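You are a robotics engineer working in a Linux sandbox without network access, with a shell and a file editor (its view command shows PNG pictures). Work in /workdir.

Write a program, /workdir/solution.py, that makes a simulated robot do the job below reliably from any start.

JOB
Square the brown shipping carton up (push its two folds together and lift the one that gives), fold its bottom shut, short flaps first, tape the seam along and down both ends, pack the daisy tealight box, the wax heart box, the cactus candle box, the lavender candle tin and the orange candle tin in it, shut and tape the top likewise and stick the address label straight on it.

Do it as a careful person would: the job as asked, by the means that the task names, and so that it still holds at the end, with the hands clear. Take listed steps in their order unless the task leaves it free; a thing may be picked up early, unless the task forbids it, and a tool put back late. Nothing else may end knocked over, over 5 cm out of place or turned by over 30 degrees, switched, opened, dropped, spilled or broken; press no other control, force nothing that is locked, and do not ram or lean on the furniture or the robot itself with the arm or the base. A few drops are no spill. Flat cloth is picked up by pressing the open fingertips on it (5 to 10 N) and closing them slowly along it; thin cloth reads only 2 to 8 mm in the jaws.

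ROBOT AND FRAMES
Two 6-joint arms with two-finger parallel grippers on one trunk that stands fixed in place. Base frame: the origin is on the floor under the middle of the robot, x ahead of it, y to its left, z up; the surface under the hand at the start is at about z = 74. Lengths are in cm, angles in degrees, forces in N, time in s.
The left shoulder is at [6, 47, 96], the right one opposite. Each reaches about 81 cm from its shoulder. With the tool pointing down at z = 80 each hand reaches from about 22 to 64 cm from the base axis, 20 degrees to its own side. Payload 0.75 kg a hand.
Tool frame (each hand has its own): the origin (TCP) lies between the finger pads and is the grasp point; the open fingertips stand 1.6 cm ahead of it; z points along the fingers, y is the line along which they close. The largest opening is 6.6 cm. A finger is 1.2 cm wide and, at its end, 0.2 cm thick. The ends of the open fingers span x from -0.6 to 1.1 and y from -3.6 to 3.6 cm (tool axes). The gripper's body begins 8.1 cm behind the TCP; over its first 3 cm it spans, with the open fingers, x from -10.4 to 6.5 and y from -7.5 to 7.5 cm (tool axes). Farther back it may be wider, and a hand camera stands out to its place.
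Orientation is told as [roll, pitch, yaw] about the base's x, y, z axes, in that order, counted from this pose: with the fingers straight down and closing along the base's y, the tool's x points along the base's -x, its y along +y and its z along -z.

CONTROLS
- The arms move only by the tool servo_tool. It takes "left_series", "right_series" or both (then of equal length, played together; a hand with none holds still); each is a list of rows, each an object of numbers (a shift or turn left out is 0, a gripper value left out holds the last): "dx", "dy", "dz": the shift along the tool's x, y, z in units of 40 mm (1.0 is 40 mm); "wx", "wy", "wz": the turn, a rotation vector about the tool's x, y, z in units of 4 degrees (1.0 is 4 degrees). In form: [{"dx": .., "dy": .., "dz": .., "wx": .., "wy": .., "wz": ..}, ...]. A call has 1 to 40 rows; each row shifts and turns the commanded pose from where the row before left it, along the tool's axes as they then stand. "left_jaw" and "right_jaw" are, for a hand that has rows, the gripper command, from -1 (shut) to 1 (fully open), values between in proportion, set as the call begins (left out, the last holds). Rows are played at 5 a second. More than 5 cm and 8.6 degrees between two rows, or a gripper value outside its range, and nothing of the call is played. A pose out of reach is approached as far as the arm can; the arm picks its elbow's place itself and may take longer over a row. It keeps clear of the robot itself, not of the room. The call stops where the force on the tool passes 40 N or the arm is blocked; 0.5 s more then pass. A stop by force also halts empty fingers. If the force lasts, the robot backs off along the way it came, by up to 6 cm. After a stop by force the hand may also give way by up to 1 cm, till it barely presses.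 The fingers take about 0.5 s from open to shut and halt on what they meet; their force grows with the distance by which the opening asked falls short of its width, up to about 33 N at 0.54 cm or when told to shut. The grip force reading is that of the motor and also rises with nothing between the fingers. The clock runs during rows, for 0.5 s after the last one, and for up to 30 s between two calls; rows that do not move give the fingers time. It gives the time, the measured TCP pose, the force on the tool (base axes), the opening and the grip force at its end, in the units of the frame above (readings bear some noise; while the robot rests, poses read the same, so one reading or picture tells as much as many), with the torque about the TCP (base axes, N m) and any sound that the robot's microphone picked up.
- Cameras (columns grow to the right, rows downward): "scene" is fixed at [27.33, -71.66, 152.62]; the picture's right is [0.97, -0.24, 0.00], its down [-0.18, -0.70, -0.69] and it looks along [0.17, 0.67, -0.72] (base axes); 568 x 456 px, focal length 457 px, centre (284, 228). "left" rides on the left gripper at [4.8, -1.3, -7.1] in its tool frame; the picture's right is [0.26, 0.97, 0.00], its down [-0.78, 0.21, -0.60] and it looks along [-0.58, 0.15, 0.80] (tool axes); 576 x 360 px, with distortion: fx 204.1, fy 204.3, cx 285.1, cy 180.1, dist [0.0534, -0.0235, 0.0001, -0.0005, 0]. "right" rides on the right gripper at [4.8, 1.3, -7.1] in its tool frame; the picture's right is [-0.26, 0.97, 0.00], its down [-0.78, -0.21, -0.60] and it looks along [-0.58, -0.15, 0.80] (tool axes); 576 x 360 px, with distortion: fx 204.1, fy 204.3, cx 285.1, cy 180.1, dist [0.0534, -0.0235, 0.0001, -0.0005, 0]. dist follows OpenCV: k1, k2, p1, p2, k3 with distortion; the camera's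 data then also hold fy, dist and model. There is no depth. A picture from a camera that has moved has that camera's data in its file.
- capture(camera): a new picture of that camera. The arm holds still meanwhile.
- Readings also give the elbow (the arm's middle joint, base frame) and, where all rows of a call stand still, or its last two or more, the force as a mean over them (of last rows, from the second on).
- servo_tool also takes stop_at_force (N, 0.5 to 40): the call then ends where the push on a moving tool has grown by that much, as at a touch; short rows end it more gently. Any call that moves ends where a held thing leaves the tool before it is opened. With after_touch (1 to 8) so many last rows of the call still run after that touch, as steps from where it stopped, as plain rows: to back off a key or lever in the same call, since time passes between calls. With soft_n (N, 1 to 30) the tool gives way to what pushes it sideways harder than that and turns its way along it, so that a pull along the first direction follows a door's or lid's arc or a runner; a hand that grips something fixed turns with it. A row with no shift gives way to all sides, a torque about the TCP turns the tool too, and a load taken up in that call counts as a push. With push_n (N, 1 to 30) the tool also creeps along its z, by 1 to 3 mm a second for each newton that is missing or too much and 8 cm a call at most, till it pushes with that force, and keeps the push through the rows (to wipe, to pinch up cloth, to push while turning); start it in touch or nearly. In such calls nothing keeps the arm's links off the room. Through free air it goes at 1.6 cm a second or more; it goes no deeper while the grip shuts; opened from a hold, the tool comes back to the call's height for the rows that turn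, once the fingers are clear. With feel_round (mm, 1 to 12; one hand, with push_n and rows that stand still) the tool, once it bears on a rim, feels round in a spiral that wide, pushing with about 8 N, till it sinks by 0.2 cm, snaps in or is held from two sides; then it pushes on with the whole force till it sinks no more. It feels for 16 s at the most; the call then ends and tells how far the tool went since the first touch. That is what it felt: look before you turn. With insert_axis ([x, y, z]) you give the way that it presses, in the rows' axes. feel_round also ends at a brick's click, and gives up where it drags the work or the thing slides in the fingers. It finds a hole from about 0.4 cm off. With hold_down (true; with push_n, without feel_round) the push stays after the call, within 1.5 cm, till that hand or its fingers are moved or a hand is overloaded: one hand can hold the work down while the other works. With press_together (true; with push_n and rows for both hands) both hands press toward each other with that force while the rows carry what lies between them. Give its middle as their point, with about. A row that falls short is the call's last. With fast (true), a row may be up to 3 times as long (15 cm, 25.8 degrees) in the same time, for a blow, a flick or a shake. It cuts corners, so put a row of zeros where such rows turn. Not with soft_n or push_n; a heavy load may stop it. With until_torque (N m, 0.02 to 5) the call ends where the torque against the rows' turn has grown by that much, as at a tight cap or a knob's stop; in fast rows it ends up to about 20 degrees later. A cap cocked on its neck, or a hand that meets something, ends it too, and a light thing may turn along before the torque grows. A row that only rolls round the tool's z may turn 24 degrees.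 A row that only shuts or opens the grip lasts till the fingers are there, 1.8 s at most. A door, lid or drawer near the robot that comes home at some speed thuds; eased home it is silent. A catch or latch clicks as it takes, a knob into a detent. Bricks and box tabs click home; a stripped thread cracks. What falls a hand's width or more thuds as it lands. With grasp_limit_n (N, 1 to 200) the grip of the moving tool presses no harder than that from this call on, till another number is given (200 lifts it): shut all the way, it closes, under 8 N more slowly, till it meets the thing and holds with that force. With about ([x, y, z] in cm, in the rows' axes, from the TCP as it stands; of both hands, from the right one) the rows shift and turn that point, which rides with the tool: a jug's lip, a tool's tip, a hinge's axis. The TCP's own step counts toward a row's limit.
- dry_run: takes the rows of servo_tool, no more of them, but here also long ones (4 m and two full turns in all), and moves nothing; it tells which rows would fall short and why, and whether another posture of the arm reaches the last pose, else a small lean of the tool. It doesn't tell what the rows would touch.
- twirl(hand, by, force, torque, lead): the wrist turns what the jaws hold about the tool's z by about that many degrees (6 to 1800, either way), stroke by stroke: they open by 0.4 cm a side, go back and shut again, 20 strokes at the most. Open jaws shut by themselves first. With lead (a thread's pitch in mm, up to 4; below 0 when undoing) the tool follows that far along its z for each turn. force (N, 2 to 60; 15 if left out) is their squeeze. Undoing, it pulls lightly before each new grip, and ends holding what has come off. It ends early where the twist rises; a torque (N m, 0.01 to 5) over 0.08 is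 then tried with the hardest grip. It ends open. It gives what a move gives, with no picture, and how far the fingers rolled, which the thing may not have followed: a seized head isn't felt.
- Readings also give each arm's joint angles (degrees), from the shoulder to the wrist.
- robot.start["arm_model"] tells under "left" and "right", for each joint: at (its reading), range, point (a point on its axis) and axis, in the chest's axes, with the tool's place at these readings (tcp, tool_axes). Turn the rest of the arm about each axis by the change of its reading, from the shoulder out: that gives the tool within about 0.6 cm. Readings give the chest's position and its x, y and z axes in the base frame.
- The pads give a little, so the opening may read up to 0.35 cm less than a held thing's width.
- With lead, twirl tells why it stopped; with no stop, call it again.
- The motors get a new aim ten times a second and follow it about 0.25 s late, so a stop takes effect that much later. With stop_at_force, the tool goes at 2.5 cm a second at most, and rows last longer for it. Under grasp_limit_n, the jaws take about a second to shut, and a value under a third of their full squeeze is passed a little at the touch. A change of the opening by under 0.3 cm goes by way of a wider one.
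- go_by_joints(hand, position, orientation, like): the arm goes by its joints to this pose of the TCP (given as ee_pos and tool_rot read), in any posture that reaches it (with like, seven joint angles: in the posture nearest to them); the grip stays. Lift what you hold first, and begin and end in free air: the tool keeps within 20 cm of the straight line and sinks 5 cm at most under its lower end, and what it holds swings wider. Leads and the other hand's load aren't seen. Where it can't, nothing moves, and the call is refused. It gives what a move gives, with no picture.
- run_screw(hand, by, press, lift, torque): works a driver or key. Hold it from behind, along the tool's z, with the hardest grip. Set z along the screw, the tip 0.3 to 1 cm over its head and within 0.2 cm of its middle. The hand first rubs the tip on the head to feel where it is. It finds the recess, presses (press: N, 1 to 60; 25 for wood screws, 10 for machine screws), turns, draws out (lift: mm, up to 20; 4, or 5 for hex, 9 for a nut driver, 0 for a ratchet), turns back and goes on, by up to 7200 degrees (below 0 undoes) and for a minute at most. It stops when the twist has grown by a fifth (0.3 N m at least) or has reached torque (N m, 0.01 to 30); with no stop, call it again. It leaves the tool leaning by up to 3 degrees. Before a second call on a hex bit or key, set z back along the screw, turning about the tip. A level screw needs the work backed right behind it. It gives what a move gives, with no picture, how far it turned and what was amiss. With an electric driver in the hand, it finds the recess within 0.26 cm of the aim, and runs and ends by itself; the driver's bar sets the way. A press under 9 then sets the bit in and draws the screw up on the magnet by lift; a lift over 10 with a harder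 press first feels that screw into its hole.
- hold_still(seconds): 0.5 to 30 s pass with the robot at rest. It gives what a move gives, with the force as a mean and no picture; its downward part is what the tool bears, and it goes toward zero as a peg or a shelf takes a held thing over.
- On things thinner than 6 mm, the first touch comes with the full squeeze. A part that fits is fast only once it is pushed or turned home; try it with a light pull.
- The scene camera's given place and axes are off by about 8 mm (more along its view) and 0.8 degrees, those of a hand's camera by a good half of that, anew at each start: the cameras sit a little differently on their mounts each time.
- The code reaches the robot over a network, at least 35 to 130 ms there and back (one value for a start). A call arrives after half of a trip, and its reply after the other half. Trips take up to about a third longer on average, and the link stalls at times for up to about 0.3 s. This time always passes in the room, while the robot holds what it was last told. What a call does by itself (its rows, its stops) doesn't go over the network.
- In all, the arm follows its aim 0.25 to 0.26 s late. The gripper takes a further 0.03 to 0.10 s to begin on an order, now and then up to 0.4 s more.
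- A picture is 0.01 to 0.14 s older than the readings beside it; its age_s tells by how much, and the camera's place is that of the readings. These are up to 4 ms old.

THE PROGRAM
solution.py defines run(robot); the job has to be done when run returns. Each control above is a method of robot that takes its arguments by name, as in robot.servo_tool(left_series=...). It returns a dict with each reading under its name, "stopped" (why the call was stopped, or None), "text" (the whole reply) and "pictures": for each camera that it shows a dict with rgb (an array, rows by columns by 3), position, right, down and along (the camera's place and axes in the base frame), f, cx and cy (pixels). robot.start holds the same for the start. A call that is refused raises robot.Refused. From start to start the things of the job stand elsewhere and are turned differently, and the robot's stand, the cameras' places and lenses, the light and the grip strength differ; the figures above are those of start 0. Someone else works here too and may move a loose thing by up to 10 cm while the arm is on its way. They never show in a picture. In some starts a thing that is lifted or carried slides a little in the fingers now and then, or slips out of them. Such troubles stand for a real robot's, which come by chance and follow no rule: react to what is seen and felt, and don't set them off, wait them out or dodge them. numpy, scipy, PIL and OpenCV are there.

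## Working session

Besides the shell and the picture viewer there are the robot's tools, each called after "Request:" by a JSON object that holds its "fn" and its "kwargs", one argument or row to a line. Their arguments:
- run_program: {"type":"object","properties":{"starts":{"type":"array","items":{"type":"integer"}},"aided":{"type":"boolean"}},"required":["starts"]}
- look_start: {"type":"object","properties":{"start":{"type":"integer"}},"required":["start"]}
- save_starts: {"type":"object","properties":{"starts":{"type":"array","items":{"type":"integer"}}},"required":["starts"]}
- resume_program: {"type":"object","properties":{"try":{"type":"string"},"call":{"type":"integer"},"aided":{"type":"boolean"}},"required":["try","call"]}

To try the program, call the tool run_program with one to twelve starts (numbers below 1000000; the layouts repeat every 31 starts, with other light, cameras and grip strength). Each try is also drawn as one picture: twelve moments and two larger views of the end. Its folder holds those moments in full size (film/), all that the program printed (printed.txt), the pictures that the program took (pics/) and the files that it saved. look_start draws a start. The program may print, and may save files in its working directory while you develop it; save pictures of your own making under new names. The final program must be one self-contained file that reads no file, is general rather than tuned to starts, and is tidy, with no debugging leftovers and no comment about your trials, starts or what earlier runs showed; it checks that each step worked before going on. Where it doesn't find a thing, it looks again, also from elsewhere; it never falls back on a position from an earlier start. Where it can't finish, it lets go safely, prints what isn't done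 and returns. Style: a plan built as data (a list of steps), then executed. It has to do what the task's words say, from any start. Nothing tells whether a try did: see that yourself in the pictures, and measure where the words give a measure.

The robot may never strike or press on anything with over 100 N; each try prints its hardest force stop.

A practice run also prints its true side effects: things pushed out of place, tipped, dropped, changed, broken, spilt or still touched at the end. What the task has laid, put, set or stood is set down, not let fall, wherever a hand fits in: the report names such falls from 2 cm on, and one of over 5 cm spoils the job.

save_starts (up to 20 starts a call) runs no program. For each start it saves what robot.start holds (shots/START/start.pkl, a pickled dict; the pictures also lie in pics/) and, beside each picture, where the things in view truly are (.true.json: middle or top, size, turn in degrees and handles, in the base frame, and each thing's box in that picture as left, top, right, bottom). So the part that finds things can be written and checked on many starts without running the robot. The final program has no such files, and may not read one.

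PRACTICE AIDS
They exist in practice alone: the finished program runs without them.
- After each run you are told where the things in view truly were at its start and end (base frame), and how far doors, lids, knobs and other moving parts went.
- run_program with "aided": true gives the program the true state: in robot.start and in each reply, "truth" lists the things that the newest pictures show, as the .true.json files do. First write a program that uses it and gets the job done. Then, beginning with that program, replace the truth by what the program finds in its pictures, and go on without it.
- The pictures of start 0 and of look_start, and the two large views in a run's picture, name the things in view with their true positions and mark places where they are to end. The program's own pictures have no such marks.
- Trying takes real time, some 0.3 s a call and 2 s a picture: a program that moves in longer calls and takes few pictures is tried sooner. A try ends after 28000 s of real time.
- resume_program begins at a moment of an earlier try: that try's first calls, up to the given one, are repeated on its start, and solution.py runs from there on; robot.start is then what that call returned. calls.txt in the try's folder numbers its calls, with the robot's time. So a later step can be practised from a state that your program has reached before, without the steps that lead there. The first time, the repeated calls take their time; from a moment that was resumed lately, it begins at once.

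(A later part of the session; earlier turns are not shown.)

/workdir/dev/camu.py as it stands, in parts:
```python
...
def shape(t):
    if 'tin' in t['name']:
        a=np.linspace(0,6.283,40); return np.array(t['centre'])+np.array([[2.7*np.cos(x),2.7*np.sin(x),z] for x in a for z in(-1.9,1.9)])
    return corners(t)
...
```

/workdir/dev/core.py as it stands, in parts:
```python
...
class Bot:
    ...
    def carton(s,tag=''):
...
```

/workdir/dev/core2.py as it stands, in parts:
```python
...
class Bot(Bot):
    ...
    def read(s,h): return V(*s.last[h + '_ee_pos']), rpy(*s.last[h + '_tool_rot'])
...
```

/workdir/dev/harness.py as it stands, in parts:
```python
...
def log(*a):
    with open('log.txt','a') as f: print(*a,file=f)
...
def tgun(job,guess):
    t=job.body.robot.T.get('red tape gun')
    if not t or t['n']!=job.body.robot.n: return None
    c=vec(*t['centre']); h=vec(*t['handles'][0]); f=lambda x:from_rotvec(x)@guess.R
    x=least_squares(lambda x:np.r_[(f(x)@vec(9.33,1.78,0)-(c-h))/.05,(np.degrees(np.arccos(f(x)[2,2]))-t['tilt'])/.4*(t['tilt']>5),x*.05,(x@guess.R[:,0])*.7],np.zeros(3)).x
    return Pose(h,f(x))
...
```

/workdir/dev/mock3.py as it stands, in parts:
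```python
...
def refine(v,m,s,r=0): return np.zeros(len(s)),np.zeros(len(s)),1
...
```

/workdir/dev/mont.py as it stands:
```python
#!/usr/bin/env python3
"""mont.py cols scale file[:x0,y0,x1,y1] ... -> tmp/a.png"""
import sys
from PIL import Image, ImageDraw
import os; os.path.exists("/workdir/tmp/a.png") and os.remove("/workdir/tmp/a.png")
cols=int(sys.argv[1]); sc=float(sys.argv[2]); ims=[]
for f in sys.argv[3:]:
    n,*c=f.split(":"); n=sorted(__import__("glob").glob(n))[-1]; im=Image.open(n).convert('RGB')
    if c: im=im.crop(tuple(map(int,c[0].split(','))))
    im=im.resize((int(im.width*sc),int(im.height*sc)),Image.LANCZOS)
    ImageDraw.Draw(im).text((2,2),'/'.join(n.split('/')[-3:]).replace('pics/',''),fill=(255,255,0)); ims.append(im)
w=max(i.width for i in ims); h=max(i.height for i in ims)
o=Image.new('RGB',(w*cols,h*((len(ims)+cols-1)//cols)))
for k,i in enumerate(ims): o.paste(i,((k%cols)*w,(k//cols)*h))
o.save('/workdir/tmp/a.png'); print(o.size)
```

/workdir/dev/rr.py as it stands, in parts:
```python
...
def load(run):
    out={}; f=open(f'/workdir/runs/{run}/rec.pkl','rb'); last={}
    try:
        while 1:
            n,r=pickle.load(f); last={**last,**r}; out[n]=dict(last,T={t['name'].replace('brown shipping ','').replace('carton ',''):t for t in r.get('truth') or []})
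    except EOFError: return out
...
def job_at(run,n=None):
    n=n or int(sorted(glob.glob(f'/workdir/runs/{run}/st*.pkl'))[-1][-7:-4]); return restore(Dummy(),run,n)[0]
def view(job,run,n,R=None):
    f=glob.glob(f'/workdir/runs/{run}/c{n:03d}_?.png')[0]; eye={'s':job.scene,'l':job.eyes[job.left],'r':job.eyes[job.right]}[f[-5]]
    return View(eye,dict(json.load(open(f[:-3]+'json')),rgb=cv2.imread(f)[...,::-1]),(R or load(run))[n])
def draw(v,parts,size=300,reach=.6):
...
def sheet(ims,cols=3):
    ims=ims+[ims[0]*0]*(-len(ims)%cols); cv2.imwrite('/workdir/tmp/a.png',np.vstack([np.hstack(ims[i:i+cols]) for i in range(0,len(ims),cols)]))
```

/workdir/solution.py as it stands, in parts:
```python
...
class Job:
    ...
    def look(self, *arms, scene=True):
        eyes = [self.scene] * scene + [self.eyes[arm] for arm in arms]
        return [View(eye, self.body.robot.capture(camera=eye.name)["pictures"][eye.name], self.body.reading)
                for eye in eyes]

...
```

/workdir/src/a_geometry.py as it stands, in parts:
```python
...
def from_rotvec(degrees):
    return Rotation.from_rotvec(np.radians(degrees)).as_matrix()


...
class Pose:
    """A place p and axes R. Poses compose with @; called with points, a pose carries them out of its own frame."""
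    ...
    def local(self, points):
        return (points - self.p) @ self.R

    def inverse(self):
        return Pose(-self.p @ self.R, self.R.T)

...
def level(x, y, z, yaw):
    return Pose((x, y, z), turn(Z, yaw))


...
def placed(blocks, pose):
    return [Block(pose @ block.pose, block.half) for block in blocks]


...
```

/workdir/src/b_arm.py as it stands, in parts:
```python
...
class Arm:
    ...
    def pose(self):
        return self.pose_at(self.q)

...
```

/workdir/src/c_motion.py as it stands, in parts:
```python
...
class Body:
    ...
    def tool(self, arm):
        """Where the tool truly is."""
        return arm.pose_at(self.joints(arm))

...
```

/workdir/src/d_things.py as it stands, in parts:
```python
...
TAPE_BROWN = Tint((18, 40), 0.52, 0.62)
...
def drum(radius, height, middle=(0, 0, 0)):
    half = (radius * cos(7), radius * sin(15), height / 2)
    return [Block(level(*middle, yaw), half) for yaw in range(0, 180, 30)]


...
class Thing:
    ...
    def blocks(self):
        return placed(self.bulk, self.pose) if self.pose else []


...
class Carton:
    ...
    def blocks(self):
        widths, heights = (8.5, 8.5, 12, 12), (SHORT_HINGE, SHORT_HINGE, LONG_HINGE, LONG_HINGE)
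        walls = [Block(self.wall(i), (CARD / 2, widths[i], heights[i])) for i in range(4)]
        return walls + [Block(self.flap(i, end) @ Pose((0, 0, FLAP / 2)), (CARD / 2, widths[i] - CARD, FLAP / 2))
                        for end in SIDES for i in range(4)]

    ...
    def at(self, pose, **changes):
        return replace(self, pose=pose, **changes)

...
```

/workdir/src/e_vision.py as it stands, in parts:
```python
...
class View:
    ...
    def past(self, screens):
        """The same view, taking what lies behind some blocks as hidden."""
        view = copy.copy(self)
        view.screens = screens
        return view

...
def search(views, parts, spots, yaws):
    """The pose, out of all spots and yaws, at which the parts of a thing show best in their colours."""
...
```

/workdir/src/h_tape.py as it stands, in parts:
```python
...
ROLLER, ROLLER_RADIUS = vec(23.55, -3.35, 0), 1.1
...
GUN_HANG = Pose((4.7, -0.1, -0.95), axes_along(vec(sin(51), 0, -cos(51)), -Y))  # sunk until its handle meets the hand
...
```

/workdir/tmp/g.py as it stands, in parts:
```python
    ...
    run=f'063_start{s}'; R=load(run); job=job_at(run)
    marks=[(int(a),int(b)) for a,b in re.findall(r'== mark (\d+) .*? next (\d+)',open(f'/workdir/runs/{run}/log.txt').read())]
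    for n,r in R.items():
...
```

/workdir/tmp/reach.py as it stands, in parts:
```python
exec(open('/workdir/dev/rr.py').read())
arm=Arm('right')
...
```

```bash
cd /workdir && cat > dev/sp <<'E'
#!/bin/bash
# dev/sp run from-call to-call [grep]  : log lines between two call numbers
awk -v a=$2 -v b=$3 '{if(match($0,/^#[0-9]+/))n=substr($0,2,RLENGTH-1)+0; if(match($0,/^== mark [0-9]+/))n=$3+0; if(n>=a&&n<=b)print}' /workdir/runs/$1/log.txt | grep -E "${4:-.}" | sed -E 's/ +/ /g; s/\[ /[/g; s/\. / /g; s/\.\]/]/g; s/ \]/]/g' | cut -c1-${W:-150}
E
chmod +x dev/sp; dev/sp 087_start100 175 190 'tape |hand'; dev/sp 087_start100 240 253 'tape |hand'; dev/sp 087_start100 300 318 'tape |hand'; echo; dev/sp 087_start116 160 183 'tape |hand|carton'; dev/sp 087_start116 225 246 'tape |hand|carton'; echo; dev/sp 087_start98 605 618 'tape |hand'; dev/sp 087_start95 34 60 'wax'
```

```text
#181 tape ready est [-14.7 -0.4 0.6] -59 true [-14.5 -1 0.3] -58 rips 0 d=[-0.2 0.1 0] dyaw=1
#182 tape [-12.4 0.6 -90 -58 4 0 0] est [-13.8 -0.7 1.6] -58 true [-13.8 -1.2 0.9] -56 rips 1 
#183 tape [-12.4 3.7 -90 -60 6 2 0] est [-13.1 -0.4 5.3] -61 true [-13.8 -1 3.1] -54 rips 1 
#184 tape [-11.2 5.2 0 -22 7 2 0] est [-10.9 -1.6 6.9] -22 true [-10.6 -2.1 6.6] -24 rips 1 
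#185 tape [-8.6 5.2 0 -15 9 0.7 0] est [-9.1 -1.6 6.8] -14 true [-8.6 -1.9 6.6] -16 rips 0 
#186 tape [-8.6 5.2 0 -15 10.5 0.7 0] est [-9.4 -1.4 6.6] -13 true [-8.7 -1.6 6.6] -16 rips 0 
#187 tape [-8.6 5.2 0 -15 11 0.7 -1.3] est [-9.4 -2.7 6.2] -14 true [-8 -2.3 6.4] -19 rips 0 
#188 tape [-8.6 5.2 0 -15 11 0.7 1.3] est [-9.2 -0.2 6.7] -14 true [-8.5 -0.5 6.6] -16 rips 1 SNAP 
#246 tape ready est [-14.8 -0.5 0.7] -58 true [-14.3 -0.7 0.7] -59 rips 0 
#247 tape [-12.4 0.6 -90 -58 4 0 0] est [-13.9 -0.7 1.2] -58 true [-13.7 -0.9 0.6] -57 rips 1 
#248 tape [-12.4 3.7 -90 -60 6 2 0] est [-13 -0.4 5.3] -61 true [-13.6 -0.1 2.8] -54 rips 1 
#249 tape [-11.2 5.2 0 -22 7 2 0] est [-10.7 -1.5 6.9] -23 true [-10.3 -1.5 6.5] -24 rips 0 
#250 tape [-8.6 5.2 0 -15 9 0.7 0] est [-8.8 -1.4 6.8] -15 true [-8.1 -1.5 6.5] -17 rips 0 
#251 tape [-8.6 5.2 0 -15 10.5 0.7 0] est [-8.9 -1.4 6.6] -14 true [-7.9 -0.9 6.6] -18 rips 1 SNAP 
 in hand [0.07 -0.03 -0.1 -0.07 -1.52 0.08]
#310 tape ready est [-15 -0.7 0.5] -58 true [-14.4 -1 -0] -58 rips 0 d=[-0.1 -0 0] dyaw=-0
#311 tape [-12.4 0.6 -90 -58 4 0 0] est [-14 -0.4 1.6] -58 true [-13.7 -0.4 0.1] -54 rips 0 
#312 tape [-12.4 0.9 -90 -58 5.5 0 0] est [-13.5 -0.3 1.9] -58 true [-13.7 -0.1 -0.5] -52 rips 1 
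#313 tape [-12.4 3.7 -90 -60 7.5 2 0] est [-13.3 -0.4 5.3] -61 true [-13.7 0.1 2.2] -52 rips 1 
#314 tape [-11.2 5.2 0 -22 8.5 2 0] est [-10.7 -1.5 7.1] -23 true [-9.6 -1.4 6.6] -26 rips 2 
#315 tape [-8.6 5.2 0 -15 9 0.7 0] est [-8.7 -1.2 7.1] -15 true [-7.6 -0.8 6.5] -18 rips 1 
#316 tape [-5.3 5.2 0 -15 9 0.7 0] est [-5.5 -1.3 7] -15 true [-4.1 -0.4 6.5] -19 rips 1 
#317 tape [-2 5.2 0 -15 9 0.7 0] est [-2.1 -1.3 7] -15 true [-1 -0.3 6.4] -18 rips 1 

 carton 0 [39.8 -17.5] 131 0 [90 90 90 90] 0.09 0.83
 in hand [-0.04 -0.04 -0.35 -0.18 -3.75 0.07]
#175 tape ready est [-15 -0.7 0.5] -58 true [-14.1 -0.3 0.5] -59 rips 0 d=[0.7 0.1 0] dyaw=1
#176 tape [-12.4 0.6 -90 -58 4 0 0] est [-13.5 -0.6 1.7] -58 true [-13 0.2 0.8] -56 rips 1 
#177 tape [-12.4 3.7 -90 -60 6 2 0] est [-12.8 -0.4 5.6] -62 true [-13.1 1.7 2.8] -54 rips 1 
#178 tape [-11.2 5.2 0 -22 7 2 0] est [-10.8 -1.3 6.7] -22 true [-9.7 2.2 6.7] -24 rips 0 
#179 tape [-8.6 5.2 0 -15 9 0.7 0] est [-8.8 -1.1 6.4] -15 true [-7.7 2.9 6.6] -17 rips 0 
#180 tape [-8.6 5.2 0 -15 10.5 0.7 0] est [-9 -1.2 6.4] -14 true [-7.6 2 6.6] -17 rips 0 
#181 tape [-8.6 5.2 0 -15 11 0.7 -1.3] est [-8.8 -2.4 6] -14 true [-6.3 -0.2 6.6] -21 rips 1 SNAP 
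 carton 0 [39.7 -17.3] 131 0 [90 90 90 90] 0.08 0.85
 in hand [-0.07 -0 -0.51 0.08 -3.26 -0.13]
#239 tape ready est [-15.1 -0.7 0.3] -58 true [-14.1 -0.4 0.1] -58 rips 0 d=[1 0.2 0] dyaw=1
#240 tape [-12.4 0.6 -90 -58 4 0 0] est [-13.5 -0.8 1.6] -58 true [-12.7 -0.4 0.8] -57 rips 1 
#241 tape [-12.4 3.7 -90 -60 6 2 0] est [-12.9 -0.5 5.5] -61 true [-12.7 -0.3 3.1] -54 rips 1 
#242 tape [-11.2 5.2 0 -22 7 2 0] est [-11.9 -0.9 5.4] -21 true [-12.7 -0.4 3.9] -16 rips 2 
#243 tape [-8.6 5.2 0 -15 9 0.7 0] est [-11.1 -0.5 4.6] -11 true [-12.9 -0.3 3.2] -4 rips 1 
#244 tape [-5.3 5.2 0 -15 9 0.7 0] est [-9 -0.5 4.4] -9 true [-12.7 1.2 2.8] 3 rips 0 

#610 tape ready est [-15.2 -0.8 0.7] -58 true [-15.5 -0.5 0.9] -58 rips 0 d=[-0.6 -0.2 -0] dyaw=1
#611 tape [-12.4 0.6 -90 -58 4 0 0] est [-13.6 -0.8 1.8] -58 true [-14.1 -0.3 1.3] -57 rips 1 
#612 tape [-12.4 3.7 -90 -60 6 2 0] est [-12.7 -0.6 5.5] -62 true [-14.1 0.9 2.7] -54 rips 1 
#613 tape [-11.2 5.2 0 -22 7 2 0] est [-11.8 -1.4 6.7] -21 true [-13.4 -0.6 5.8] -17 rips 1 
#614 tape [-8.6 5.2 0 -15 9 0.7 0] est [-11.2 -1.3 6.6] -11 true [-13.3 -0.5 5.8] -5 rips 0 
#615 tape [-8.6 5.2 0 -15 10.5 0.7 0] est [-9.3 -1.1 6.6] -13 true [-9.2 0.2 6.4] -14 rips 1 
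#616 tape [-5.3 5.2 0 -15 10.5 0.7 0] est [-5.8 -1.2 6.3] -14 true [-5.2 0.5 6.5] -17 rips 1 
#617 tape [-2 5.2 0 -15 10.5 0.7 0] est [-2.8 -1.2 6.2] -13 true [-2.2 0.5 6.3] -16 rips 1 
 find wax he [27.9 17.7] 85 [0.15 0.3 3.41] 0.13 0.33
 find wax he [30.1 16.1] 161 [0.14 0.23 3.71] 0.3 0.78
 find wax he [29.7 15.7] 145 [0.18 0.41 5.49] 0.26 0.33
 find wax he [29.6 15.5] 145 [0.12 0.32 4.99] 0.28 0.44
 find wax he [29.7 15.7] 144 [0.18 0.42 5.76] 0.24 0.33
#56 !!TROUBLE the wax heart box is not to be seen survey_table/find lW 2 rW 2 B:0,?,?,? T:0,-0,0,0
 find wax he [29.7 15.6] 146 [0.08 0.08 1.68] 0.61 0.89
 find wax he [29.7 15.7] 147 [0.08 0.08 1.61] 0.56 0.89
 state lW 2 rW 2 B:?,-0,?,0 T:0,?,0,? tape g [0.4 -0.4 0] -0 label [0.1 -0.4 0] -0 daisy [0.1 -0.4 0] -0 wax he [0.2 -0.5 0] -1 cactus [0.1 -0.6 0] 3 
```

```bash
cd /workdir && cat > dev/x92.py <<'E'
_dbg=dbg
def dbg(job,tag,picture=True):
    if tag[0]=='tape':
        _dbg(job,tag,False); job.look(job.left,job.right)
    else: _dbg(job,tag,picture)
E
dev/b x92.py UNTIL=9 STOP_ON_TROUBLE=1 "RESUME=('087_start100',164) if '100' in os.getcwd()[-4:] else ('087_start116',156)"; tail -3 solution.py
```

```text
UNTIL=9
STOP_ON_TROUBLE=1
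RESUME=('087_start100',164) if '100' in os.getcwd()[-4:] else ('087_start116',156)
```

Request:
{"fn": "resume_program", "kwargs": {
  "try": "087_start116",
  "call": 156,
  "aided": true
}}

```text
start 116: the program ran to its end; ended at 398 s after 41 calls; force stops 0; side effects: parcel gun is still touched; picture: runs/088_start116/film.png
truly, at the start (base frame, cm): brown shipping carton middle [33.6, -16.0, 74.2], turned -75.0 degrees; daisy tealight box middle [36.7, 13.6, 75.2], turned 92.0 degrees; brown shipping carton inside top [29.3, -17.1, 82.8], turned -75.0 degrees; wax heart box middle [29.1, 18.8, 75.3], turned -86.0 degrees; cactus candle box middle [30.8, 4.1, 76.0], turned 165.0 degrees; lavender candle tin middle [39.9, 4.4, 75.9], turned 172.0 degrees; orange candle tin middle [51.8, 20.1, 75.9], turned 46.0 degrees; address label middle [49.1, 7.5, 81.5], turned -90.0 degrees; brown shipping carton left wall middle [32.7, -12.6, 74.9], turned to 2.0 degrees (shut 90.0, open 0.0); brown shipping carton front top flap middle [42.7, -13.5, 74.2], turned to 0.0 degrees (shut 90.0, open 0.0); brown shipping carton left top flap middle [41.4, -10.2, 74.9], turned to 0.0 degrees (shut 90.0, open 0.0); brown shipping carton back wall middle [38.1, -32.3, 75.2], turned to 178.0 degrees (shut 90.0, open 0.0); brown shipping carton back top flap middle [47.2, -29.9, 75.2], turned to 0.0 degrees (shut 90.0, open 0.0); brown shipping carton front bottom flap middle [24.6, -18.4, 74.2], turned to 0.0 degrees (shut 90.0, open 0.0); brown shipping carton left bottom flap middle [24.0, -14.9, 74.9], turned to 0.0 degrees (shut 90.0, open 0.0); brown shipping carton back bottom flap middle [29.1, -34.8, 75.2], turned to 0.0 degrees (shut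 90.0, open 0.0)
truly, at the end (base frame, cm): brown shipping carton middle [32.6, -22.3, 87.6], turned -48.0 degrees; daisy tealight box middle [36.7, 13.6, 75.2], turned 92.0 degrees; brown shipping carton inside top [39.0, -16.5, 92.1], turned -48.0 degrees; wax heart box middle [29.1, 18.8, 75.3], turned -86.0 degrees; cactus candle box middle [30.8, 4.1, 76.0], turned 165.0 degrees; orange candle tin middle [51.8, 20.1, 75.9], turned 46.0 degrees; address label middle [49.1, 7.5, 81.5], turned -90.0 degrees; red tape gun middle [50.7, -29.5, 119.0], turned 39.0 degrees; brown shipping carton left bottom flap middle [33.9, -11.0, 92.3], turned to 90.4 degrees (shut 90.0, open 0.0); brown shipping carton back bottom flap middle [42.7, -14.1, 92.7], turned to 90.3 degrees (shut 90.0, open 0.0); brown shipping carton front bottom flap middle [35.8, -19.5, 92.7], turned to 90.3 degrees (shut 90.0, open 0.0); brown shipping carton left wall middle [31.1, -7.7, 87.6], turned to 87.7 degrees (shut 90.0, open 0.0); brown shipping carton back wall middle [45.9, -11.2, 87.6], turned to 92.3 degrees (shut 90.0, open 0.0); brown shipping carton left top flap middle [31.1, -7.7, 78.7], turned to 0.0 degrees (shut 90.0, open 0.0); brown shipping carton back top flap middle [46.0, -11.2, 78.3], turned to -1.0 degrees (shut 90.0, open 0.0); brown shipping carton front top flap middle [32.7, -22.3, 78.3], turned to 1.8 degrees (shut 90.0, open 0.0)
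truly, parts that move: brown shipping carton left wall turns from 90 (shut) to 0 (open) degrees: 2 at the start, 2 to 135 on the way, 87.7 at the end; brown shipping carton front top flap turns from 90 (shut) to 0 (open) degrees: 0 at the start, -0.3 to 5.6 on the way, 1.8 at the end; brown shipping carton left top flap turns from 90 (shut) to 0 (open) degrees: 0 at the start, 0 to 0 on the way, 0 at the end; brown shipping carton back wall turns from 90 (shut) to 0 (open) degrees: 178 at the start, 45 to 178 on the way, 92.3 at the end; brown shipping carton back top flap turns from 90 (shut) to 0 (open) degrees: 0 at the start, -3 to 2.3 on the way, -1 at the end; brown shipping carton front bottom flap turns from 90 (shut) to 0 (open) degrees: 0 at the start, 0 to 90.3 on the way, 90.3 at the end; brown shipping carton left bottom flap turns from 90 (shut) to 0 (open) degrees: 0 at the start, 0 to 146.8 on the way, 90.4 at the end; brown shipping carton back bottom flap turns from 90 (shut) to 0 (open) degrees: 0 at the start, 0 to 90.3 on the way, 90.3 at the end
```

Request:
{"fn": "resume_program", "kwargs": {
  "try": "087_start100",
  "call": 164,
  "aided": true
}}

```text
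start 100: the program ran to its end; ended at 473 s after 99 calls; force stops 0; side effects: parcel gun is still touched; picture: runs/089_start100/film.png
truly, at the start (base frame, cm): brown shipping carton middle [45.7, -11.8, 74.2], turned -80.0 degrees; daisy tealight box middle [44.6, 24.4, 75.2], turned 152.0 degrees; brown shipping carton inside top [41.3, -12.7, 82.8], turned -80.0 degrees; wax heart box middle [60.4, 26.6, 75.3], turned 18.0 degrees; cactus candle box middle [34.3, 10.5, 76.0], turned 175.0 degrees; lavender candle tin middle [46.0, 8.7, 75.9], turned -10.0 degrees; orange candle tin middle [32.1, 21.5, 75.9], turned -123.0 degrees; address label middle [59.7, 12.9, 81.5], turned -77.0 degrees; brown shipping carton left bottom flap middle [36.2, -10.0, 74.9], turned to 0.0 degrees (shut 90.0, open 0.0); brown shipping carton front bottom flap middle [36.5, -13.5, 74.2], turned to 0.0 degrees (shut 90.0, open 0.0); brown shipping carton left wall middle [45.1, -8.4, 74.9], turned to 2.0 degrees (shut 90.0, open 0.0); brown shipping carton left top flap middle [53.9, -6.8, 74.9], turned to 0.0 degrees (shut 90.0, open 0.0); brown shipping carton back bottom flap middle [39.6, -30.3, 75.2], turned to 0.0 degrees (shut 90.0, open 0.0); label feeder middle [62.2, 13.5, 77.7], turned -77.0 degrees; brown shipping carton front top flap middle [54.9, -10.2, 74.2], turned to 0.0 degrees (shut 90.0, open 0.0); brown shipping carton back wall middle [48.8, -28.6, 75.2], turned to 178.0 degrees (shut 90.0, open 0.0)
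truly, at the end (base frame, cm): brown shipping carton middle [33.4, -22.8, 87.6], turned -48.0 degrees; daisy tealight box middle [44.6, 24.4, 75.2], turned 152.0 degrees; brown shipping carton inside top [39.8, -17.0, 92.1], turned -48.0 degrees; wax heart box middle [60.4, 26.6, 75.3], turned 18.0 degrees; cactus candle box middle [34.3, 10.5, 76.0], turned 175.0 degrees; lavender candle tin middle [39.8, 18.6, 75.9], turned -26.0 degrees; orange candle tin middle [32.1, 21.5, 75.9], turned -123.0 degrees; address label middle [59.7, 12.9, 81.5], turned -77.0 degrees; red tape gun middle [30.5, -4.4, 112.2], turned -29.0 degrees; brown shipping carton back bottom flap middle [43.3, -14.3, 92.7], turned to 90.5 degrees (shut 90.0, open 0.0); brown shipping carton left bottom flap middle [34.7, -11.2, 92.1], turned to 93.3 degrees (shut 90.0, open 0.0); brown shipping carton back wall middle [46.5, -11.4, 87.6], turned to 91.0 degrees (shut 90.0, open 0.0); brown shipping carton front bottom flap middle [36.6, -19.9, 92.7], turned to 90.4 degrees (shut 90.0, open 0.0); brown shipping carton left wall middle [31.8, -8.0, 87.6], turned to 89.0 degrees (shut 90.0, open 0.0); brown shipping carton back top flap middle [46.5, -11.4, 78.3], turned to -0.1 degrees (shut 90.0, open 0.0); brown shipping carton left top flap middle [31.8, -8.0, 78.7], turned to 0.1 degrees (shut 90.0, open 0.0)
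truly, parts that move: brown shipping carton left bottom flap turns from 90 (shut) to 0 (open) degrees: 0 at the start, 0 to 150.1 on the way, 93.3 at the end; brown shipping carton front bottom flap turns from 90 (shut) to 0 (open) degrees: 0 at the start, 0 to 90.5 on the way, 90.4 at the end; brown shipping carton left wall turns from 90 (shut) to 0 (open) degrees: 2 at the start, 2 to 135 on the way, 89 at the end; brown shipping carton left top flap turns from 90 (shut) to 0 (open) degrees: 0 at the start, 0 to 0.1 on the way, 0.1 at the end; brown shipping carton back bottom flap turns from 90 (shut) to 0 (open) degrees: 0 at the start, 0 to 90.6 on the way, 90.5 at the end; brown shipping carton front top flap turns from 90 (shut) to 0 (open) degrees: 0 at the start, -0.3 to 5.3 on the way, 2.4 at the end; brown shipping carton back wall turns from 90 (shut) to 0 (open) degrees: 178 at the start, 45 to 178 on the way, 91 at the end; brown shipping carton back top flap turns from 90 (shut) to 0 (open) degrees: 0 at the start, -3.6 to 1.6 on the way, -0.1 at the end
```

```bash
cd /workdir && ls -d runs/08[89]*; for r in runs/08[89]*; do dev/sp ${r#runs/} 0 999 'tape |hand|TROUB'; done
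```

```text
runs/088_start116
runs/089_start100
 find tape g [33.4 -55] -12 [0.11 0.06 0.41] 0.99 0.83
 in hand [-0.05 -0.04 -0.59 -0.18 -2.63 -0.02]
#175 tape ready est [-14.9 -0.7 0.8] -58 true [-14.1 -0.7 0.7] -59 rips 0 d=[0.7 0.1 0] dyaw=1
#179 tape [-12.4 0.6 -90 -58 4 0 0] est [-13.6 -0.7 1.1] -58 true [-13 -0.6 0.4] -57 rips 1 
#183 tape [-12.4 3.7 -90 -60 6 2 0] est [-12.9 -0.3 4.8] -61 true [-12.9 -0.3 2.7] -55 rips 1 
#187 tape [-11.2 5.2 0 -22 7 2 0] est [-12.2 -0.7 4.8] -20 true [-12.9 -0.7 3.7] -16 rips 2 
#191 tape [-8.6 5.2 0 -15 9 0.7 0] est [-11.6 -0.4 4.2] -11 true [-12.7 -0.6 3.2] -5 rips 1 
#197 !!TROUBLE the tape gun has not followed the carton tape_seam/run/stick/roll d=[1.2 -0.1 0] dyaw=1 tilt 90 lW 88 rW 88 B:90,91,90,90 T:0,?,?,?
 find tape g [37.1 -53.7] 18 [0.11 0.06 0.41] 0.98 1.0
 in hand [0.03 -0.04 -0.21 -0.08 -1.77 -0.07]
#180 tape ready est [-14.8 -0.4 0.7] -58 true [-14.4 -0.9 0.7] -59 rips 0 d=[-0.2 0.1 0] dyaw=1
#184 tape [-12.4 0.6 -90 -58 4 0 0] est [-13.8 -0.8 1.4] -58 true [-13.8 -1.1 0.9] -56 rips 1 
#188 tape [-12.4 3.7 -90 -60 6 2 0] est [-13.1 -0.5 5.2] -61 true [-13.7 -0.8 3.1] -54 rips 1 
#192 tape [-11.2 5.2 0 -22 7 2 0] est [-11 -1.6 6.8] -22 true [-10.6 -2.1 6.6] -23 rips 1 
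#196 tape [-8.6 5.2 0 -15 9 0.7 0] est [-9.1 -1.5 6.8] -14 true [-8.7 -1.6 6.6] -16 rips 0 
#200 tape [-8.6 5.2 0 -15 10.5 0.7 0] est [-9.1 -1.2 6.8] -14 true [-8.7 -1.4 6.6] -16 rips 1 
#204 tape [-5.3 5.2 0 -15 10.5 0.7 0] est [-6 -1.5 6.6] -14 true [-5.3 -1.5 6.5] -16 rips 0 
#208 tape [-5.3 5.2 0 -15 10.5 0.7 0] est [-5.9 -1.4 6.6] -14 true [-5.4 -1.6 6.5] -16 rips 1 
#212 tape [-2 5.2 0 -15 10.5 0.7 0] est [-2.6 -1.3 6.7] -14 true [-1.9 -1.5 6.5] -16 rips 0 
#216 tape [-2 5.2 0 -15 10.5 0.7 0] est [-2.7 -1.3 6.8] -13 true [-2.2 -1.3 6.5] -15 rips 1 
#224 tape [1.2 5.2 0 -15 10.5 0.7 0] est [0.6 -1.3 6.5] -14 true [1.3 -1.1 6.5] -17 rips 1 
#228 tape [4.4 5.2 0 -15 10.5 0.7 0] est [3.8 -1.2 6.4] -14 true [4.7 -0.7 6.5] -17 rips 1 
#232 tape [7.6 5.2 0 -15 10.5 0.7 0] est [6.8 -1.2 6.4] -13 true [8 -0.6 6.6] -18 rips 1 
#236 tape [10.6 5.2 0 -15 10.5 0.7 0] est [9.9 -1.1 6.4] -13 true [10.8 -0.4 6.4] -17 rips 1 
#241 tape [12.6 1.9 90 66 0 0 0] est [13.6 -2.3 2.6] 66 true [13.7 -2.1 1.5] 61 rips 0 
#245 tape [12.4 1.9 90 66 6.5 0 0] est [12.8 -1.8 2.6] 68 true [13.4 -1.4 0.7] 61 rips 1 
#249 tape [12.4 1.2 90 65 8 0.7 0] est [12.7 -1.9 2.3] 66 true [13.4 -1.7 0.4] 59 rips 0 
#254 tape [12.4 1.2 90 50 5.2 1 0] est [12.2 -2 2.1] 52 true [13.6 -1.6 0.3] 44 rips 0 
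#258 tape [12.4 1.2 90 42 5.2 1 0] est [12.2 -2 2] 44 true [13.8 -1.5 0.6] 36 rips 0 SNAP 
== mark 263 t=472.5 cpu=6 next 9: put the tape gun back
```

```bash
cd /workdir && python3 dev/mont.py 3 0.7 runs/088_start116/{c188_s,c189_l,c190_r}.png runs/089_start100/{c193_s,c194_l,c195_r,c242_s,c243_l,c244_r}.png
```

```text
(1209, 957)
```

View /workdir/tmp/a.png

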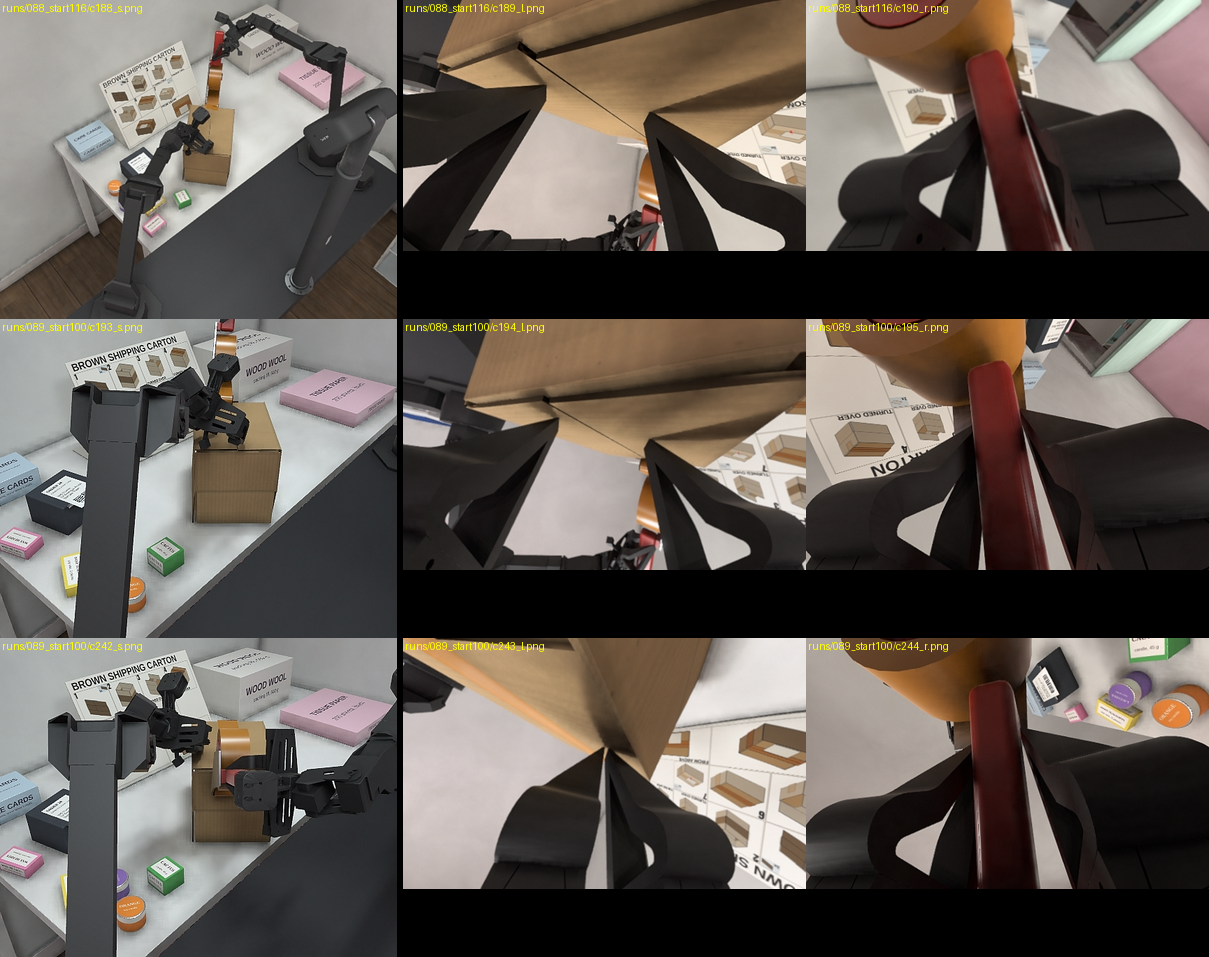

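```bash
cd /workdir && cat > tmp/gh.py <<'E'
exec(open('/workdir/dev/rr.py').read())
import re
ROLL=(drum(5.5,4.8,(13.1,2.6,0)),TAPE_BROWN)
def fit(job,views,tool,parts,pry=4):
    def gun(x): return tool@GUN_HANG.inverse()@Pose(GUN_HANG.p+x[:3],from_rotvec(x[3:]))@Pose(-GUN_HANG.p)
    x,d,m=refine([v.past(job.carton.blocks()) for v in views],lambda x:[(placed(b,gun(x)),p) for b,p in parts],(.4,.1,.4,1.5,5,pry),(1.5,1,.6,.4))
    return job.carton.pose.local(gun(x)(ROLLER)),x,m
for run,base,n0 in (('088_start116','087_start116',156),('089_start100','087_start100',164)):
    R=load(run); job=job_at(base,n0); txt=open(f'/workdir/runs/{run}/log.txt').read()
    c=re.findall(r'carton 0 \[\s*(\S+)\s+(\S+)\s*\] (\d+)',txt)[0]; job.carton=job.carton.at(level(float(c[0]),float(c[1]),job.carton.pose.p[2],float(c[2])))
    for n in map(int,re.findall(r'#(\d+) tape',txt)):
        job.body.reading=R[n]; tool=job.body.tool(job.right); job.body.robot.T={k:dict(t,n=n) for k,t in R[n]['T'].items()}; job.body.robot.n=n
        g=tgun(job,tool@GUN_HANG.inverse()); t=job.carton.pose.local(g(ROLLER))
        s,l,r=[view(job,run,n+k,R) for k in(1,2,3)]
        o=f'{n} true {t.round(1)} nom {(job.carton.pose.local((tool@GUN_HANG.inverse())(ROLLER))-t).round(1)}'
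        for views,parts in (([s,r],job.gun.parts),([r],job.gun.parts+[ROLL]),([s,r],job.gun.parts+[ROLL])):
            p,x,m=fit(job,views,tool,parts); o+=f' | {(p-t).round(1)} {m:.1f}'
        print(re.sub(r' +',' ',o))
E
python3 tmp/gh.py
```

```text
175 true [-14.1 -0.8 0.7] nom [-1.3 -0.5 0.3] | [-0.9 0.7 -0. ] 0.4 | [-1.6 0.1 -0.8] 0.4 | [-0.5 -0.7 -0.9] 0.3
179 true [-13. -0.7 0.4] nom [-1. -0.6 1. ] | [-0.6 0.5 0.5] 0.4 | [-1.4 -0.2 -0.5] 0.4 | [-0.5 -0.6 -0.7] 0.4
183 true [-12.9 -0.4 2.7] nom [-0.4 -0.5 2.3] | [-0.5 0.3 1. ] 0.3 | [-0.7 -0.1 1.4] 0.2 | [-0.6 -0.6 -0.7] 0.3
187 true [-13. -0.8 3.7] nom [ 0.6 -0.5 1.5] | [-0.1 0.5 0.6] 0.3 | [-1.2 -1.3 -0. ] 0.6 | [-1.5 -0.1 -0.1] 0.3
191 true [-12.8 -0.7 3.2] nom [ 1. -0.3 1.5] | [-0.1 0.3 0.5] 0.2 | [-0.5 -0.2 0.5] 0.4 | [-0.5 -0.2 0.4] 0.3
180 true [-14.3 -1. 0.7] nom [-0.6 0.2 0.1] | [-0.5 0.5 -0.3] 0.5 | [-0.7 0.3 -0.7] 0.4 | [-0.7 0.3 -0.7] 0.4
184 true [-13.7 -1.2 0.9] nom [-0.2 -0.1 0.6] | [-0.2 0.4 0.2] 0.6 | [-0.6 -0.1 -0.8] 0.5 | [-0.6 0.3 -0.8] 0.4
188 true [-13.7 -0.8 3.1] nom [ 0.5 -0.1 2.2] | [-0. 0.1 0.6] 0.5 | [-0.1 -0.2 0.5] 0.5 | [-0. -0. 0.4] 0.4
192 true [-10.6 -2.1 6.6] nom [-0.4 0. 0.4] | [-0.3 -0.2 -0. ] 0.6 | [-1. 0.6 -0.2] 0.4 | [-0.6 -0.3 -0.5] 0.4
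196 true [-8.6 -1.6 6.6] nom [-0.5 -0.3 0.4] | [-0.3 -0.6 -0.2] 0.7 | [-1.2 0. -0.1] 0.4 | [-0.2 -0.3 -0.3] 0.5
200 true [-8.6 -1.4 6.6] nom [-0.6 -0.3 0.3] | [-0. -0.3 0.2] 0.6 | [-0.3 -0. 0.2] 0.4 | [-0. -0.1 -0.2] 0.5
204 true [-5.3 -1.5 6.5] nom [-0.7 -0.4 0.2] | [-0.1 -0.5 0.1] 0.7 | [-1.1 -0.1 -0.2] 0.4 | [-0. -0.2 -0.2] 0.5
208 true [-5.3 -1.6 6.5] nom [-0.6 -0.2 0.3] | [-0.1 -0.4 -0.1] 0.7 | [-1. 0.1 -0.1] 0.4 | [ 0. -0.1 -0.2] 0.5
212 true [-1.9 -1.5 6.5] nom [-0.7 -0.3 0.3] | [-0.1 -0.6 -0.1] 0.7 | [-1. -0.1 -0.2] 0.4 | [ 0.1 -0.1 -0.2] 0.5
216 true [-2.2 -1.2 6.5] nom [-0.6 -0.5 0.4] | [-0.1 -0.6 -0.1] 0.7 | [-1.2 -0.2 -0.1] 0.4 | [ 0. -0.1 -0.1] 0.5
224 true [ 1.3 -1. 6.5] nom [-0.8 -0.6 0.2] | [-0.1 -0.8 -0.1] 0.6 | [-0.7 0.1 -0.1] 0.5 | [-0.4 0. -0.2] 0.6
228 true [ 4.8 -0.7 6.5] nom [-1. -0.9 0. ] | [-0.2 -1.1 -0.1] 0.5 | [-1.3 -0.6 0. ] 0.4 | [ 0.1 0. -0.2] 0.5
232 true [ 8. -0.6 6.6] nom [-1.3 -1. -0.1] | [-0.4 -0.5 -0.3] 0.5 | [-1.5 -1. -0.1] 0.4 | [-0.9 0.3 -0.5] 0.5
236 true [10.8 -0.3 6.4] nom [-1. -1.1 0.1] | [-0.3 -0.6 -0.2] 0.5 | [ 0. -1.3 0.4] 0.4 | [-0.2 -0. -0. ] 0.5
241 true [13.8 -2.1 1.5] nom [-0. -0.6 1.3] | [-0. -0.4 1. ] 0.3 | [ 1.1 -0.3 -0.8] 0.6 | [ 1.1 -0.4 -0.8] 0.4
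245 true [13.4 -1.3 0.7] nom [-0.5 -0.9 1.9] | [-0.4 -0.2 1.7] 0.4 | [ 0.9 -0.7 -0.7] 0.5 | [ 1.1 -0.5 -0.8] 0.4
249 true [13.5 -1.6 0.4] nom [-0.6 -0.6 2. ] | [-0.5 -0.8 1.6] 0.4 | [ 0.9 -0.3 -0.7] 0.6 | [ 0.2 -0.2 0.6] 0.3
254 true [13.6 -1.6 0.3] nom [-1.3 -0.9 1.9] | [-0.8 0.9 1.5] 0.4 | [-0. -1.2 0.4] 0.3 | [-1.5 0.9 2.1] 0.3
258 true [13.8 -1.5 0.6] nom [-1.5 -0.9 1.5] | [-1.1 0.5 1.3] 0.4 | [-1.3 -1. 1.3] 0.2 | [-1.4 0.8 1.5] 0.4
```

```bash
cd /workdir && cat > tmp/reg.py <<'E'
import re,glob,numpy as np
np.set_printoptions(precision=2,suppress=True,linewidth=200)
rows=[]
f=lambda s:np.array(s.split(),float)
for p in sorted(glob.glob('/workdir/runs/08[0-7]_*/log.txt')):
    for blk in open(p).read().split('   in hand [')[1:]:
        x=f(blk.split(']')[0]); d={}
        for a,e,t in re.findall(r'tape \[([^\]]*)\] est \[([^\]]*)\] \S+ true \[([^\]]*)\]',blk.split('== mark')[0]):
            a=f(a); d.setdefault((round(a[0]),a[1]>1,a[4]>0),f(t)[1]-a[-1]*(len(a)>6))
        r=re.search(r'ready est \[([^\]]*)\] \S+ true \[([^\]]*)\]',blk)
        if r: rows.append([x[4],f(r[2])[1]-f(r[1])[1]]+[d.get(k,np.nan) for k in((-12,False,True),(-12,True,True),(-11,True,True),(-9,True,True),(1,True,True),(11,True,True),(12,True,True))])
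A=np.array(rows); print(len(A),'mean',np.nanmean(A,0),'sd',np.nanstd(A,0))
for j in range(1,A.shape[1]):
    k=~np.isnan(A[:,j]); c=np.polyfit(A[k,0],A[k,j],1); print(j,c,np.std(A[k,j]-np.polyval(c,A[k,0])).round(2),np.percentile(A[k,j],[0,5,95,100]))
E
python3 tmp/reg.py; cat > tmp/gh2.py <<'E'
exec(open('/workdir/tmp/gh.py').read().split('for run,base')[0])
ims=[]
for run,base,n0,n in (('088_start116','087_start116',156,175),('089_start100','087_start100',164,204),('089_start100','087_start100',164,241)):
    R=load(run); job=job_at(base,n0); job.body.reading=R[n]; tool=job.body.tool(job.right)
    s,l,r=[view(job,run,n+k,R) for k in(1,2,3)]; parts=[ROLL]+job.gun.parts
    p,x,m=fit(job,[s,r],tool,parts); g=tool@GUN_HANG.inverse()@Pose(GUN_HANG.p+x[:3],from_rotvec(x[3:]))@Pose(-GUN_HANG.p); print(x)
    ims+=[draw(v,[(placed(b,g),q) for b,q in parts],280) for v in(s,r)]
sheet(ims,2)
E
python3 tmp/gh2.py
```

```text
91 mean [-1.56  0.56  0.02  0.17 -0.42  0.02  0.11  0.22 -0.14] sd [1.61 0.7  0.66 0.68 0.7  0.77 0.57 0.57 0.96]
1 [0.16 0.81] 0.65 [-0.7  -0.3   2.05  2.6 ]
2 [0.13 0.22] 0.63 [-1.2  -0.85  1.4   2.1 ]
3 [-0.03  0.12] 0.68 [-1.3  -1.    1.36  2.  ]
4 [-0.14 -0.65] 0.66 [-2.1  -1.42  0.53  2.2 ]
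5 [-0.13 -0.19] 0.74 [-1.9  -1.15  1.18  2.9 ]
6 [-0.1  -0.03] 0.55 [-1.3  -0.73  1.13  1.3 ]
7 [-0.07  0.12] 0.56 [-1.1  -0.7   1.23  1.4 ]
8 [-0.19 -0.43] 0.91 [-1.7 -1.3  1.8  3.7]
[ 1.22  0.02 -0.41 -0.63 -0.98  1.88]
[ 0.64 -0.03 -0.12  0.11 -1.1  -1.66]
[ 0.4  -0.01  0.03  0.01 -0.91 -7.18]
```

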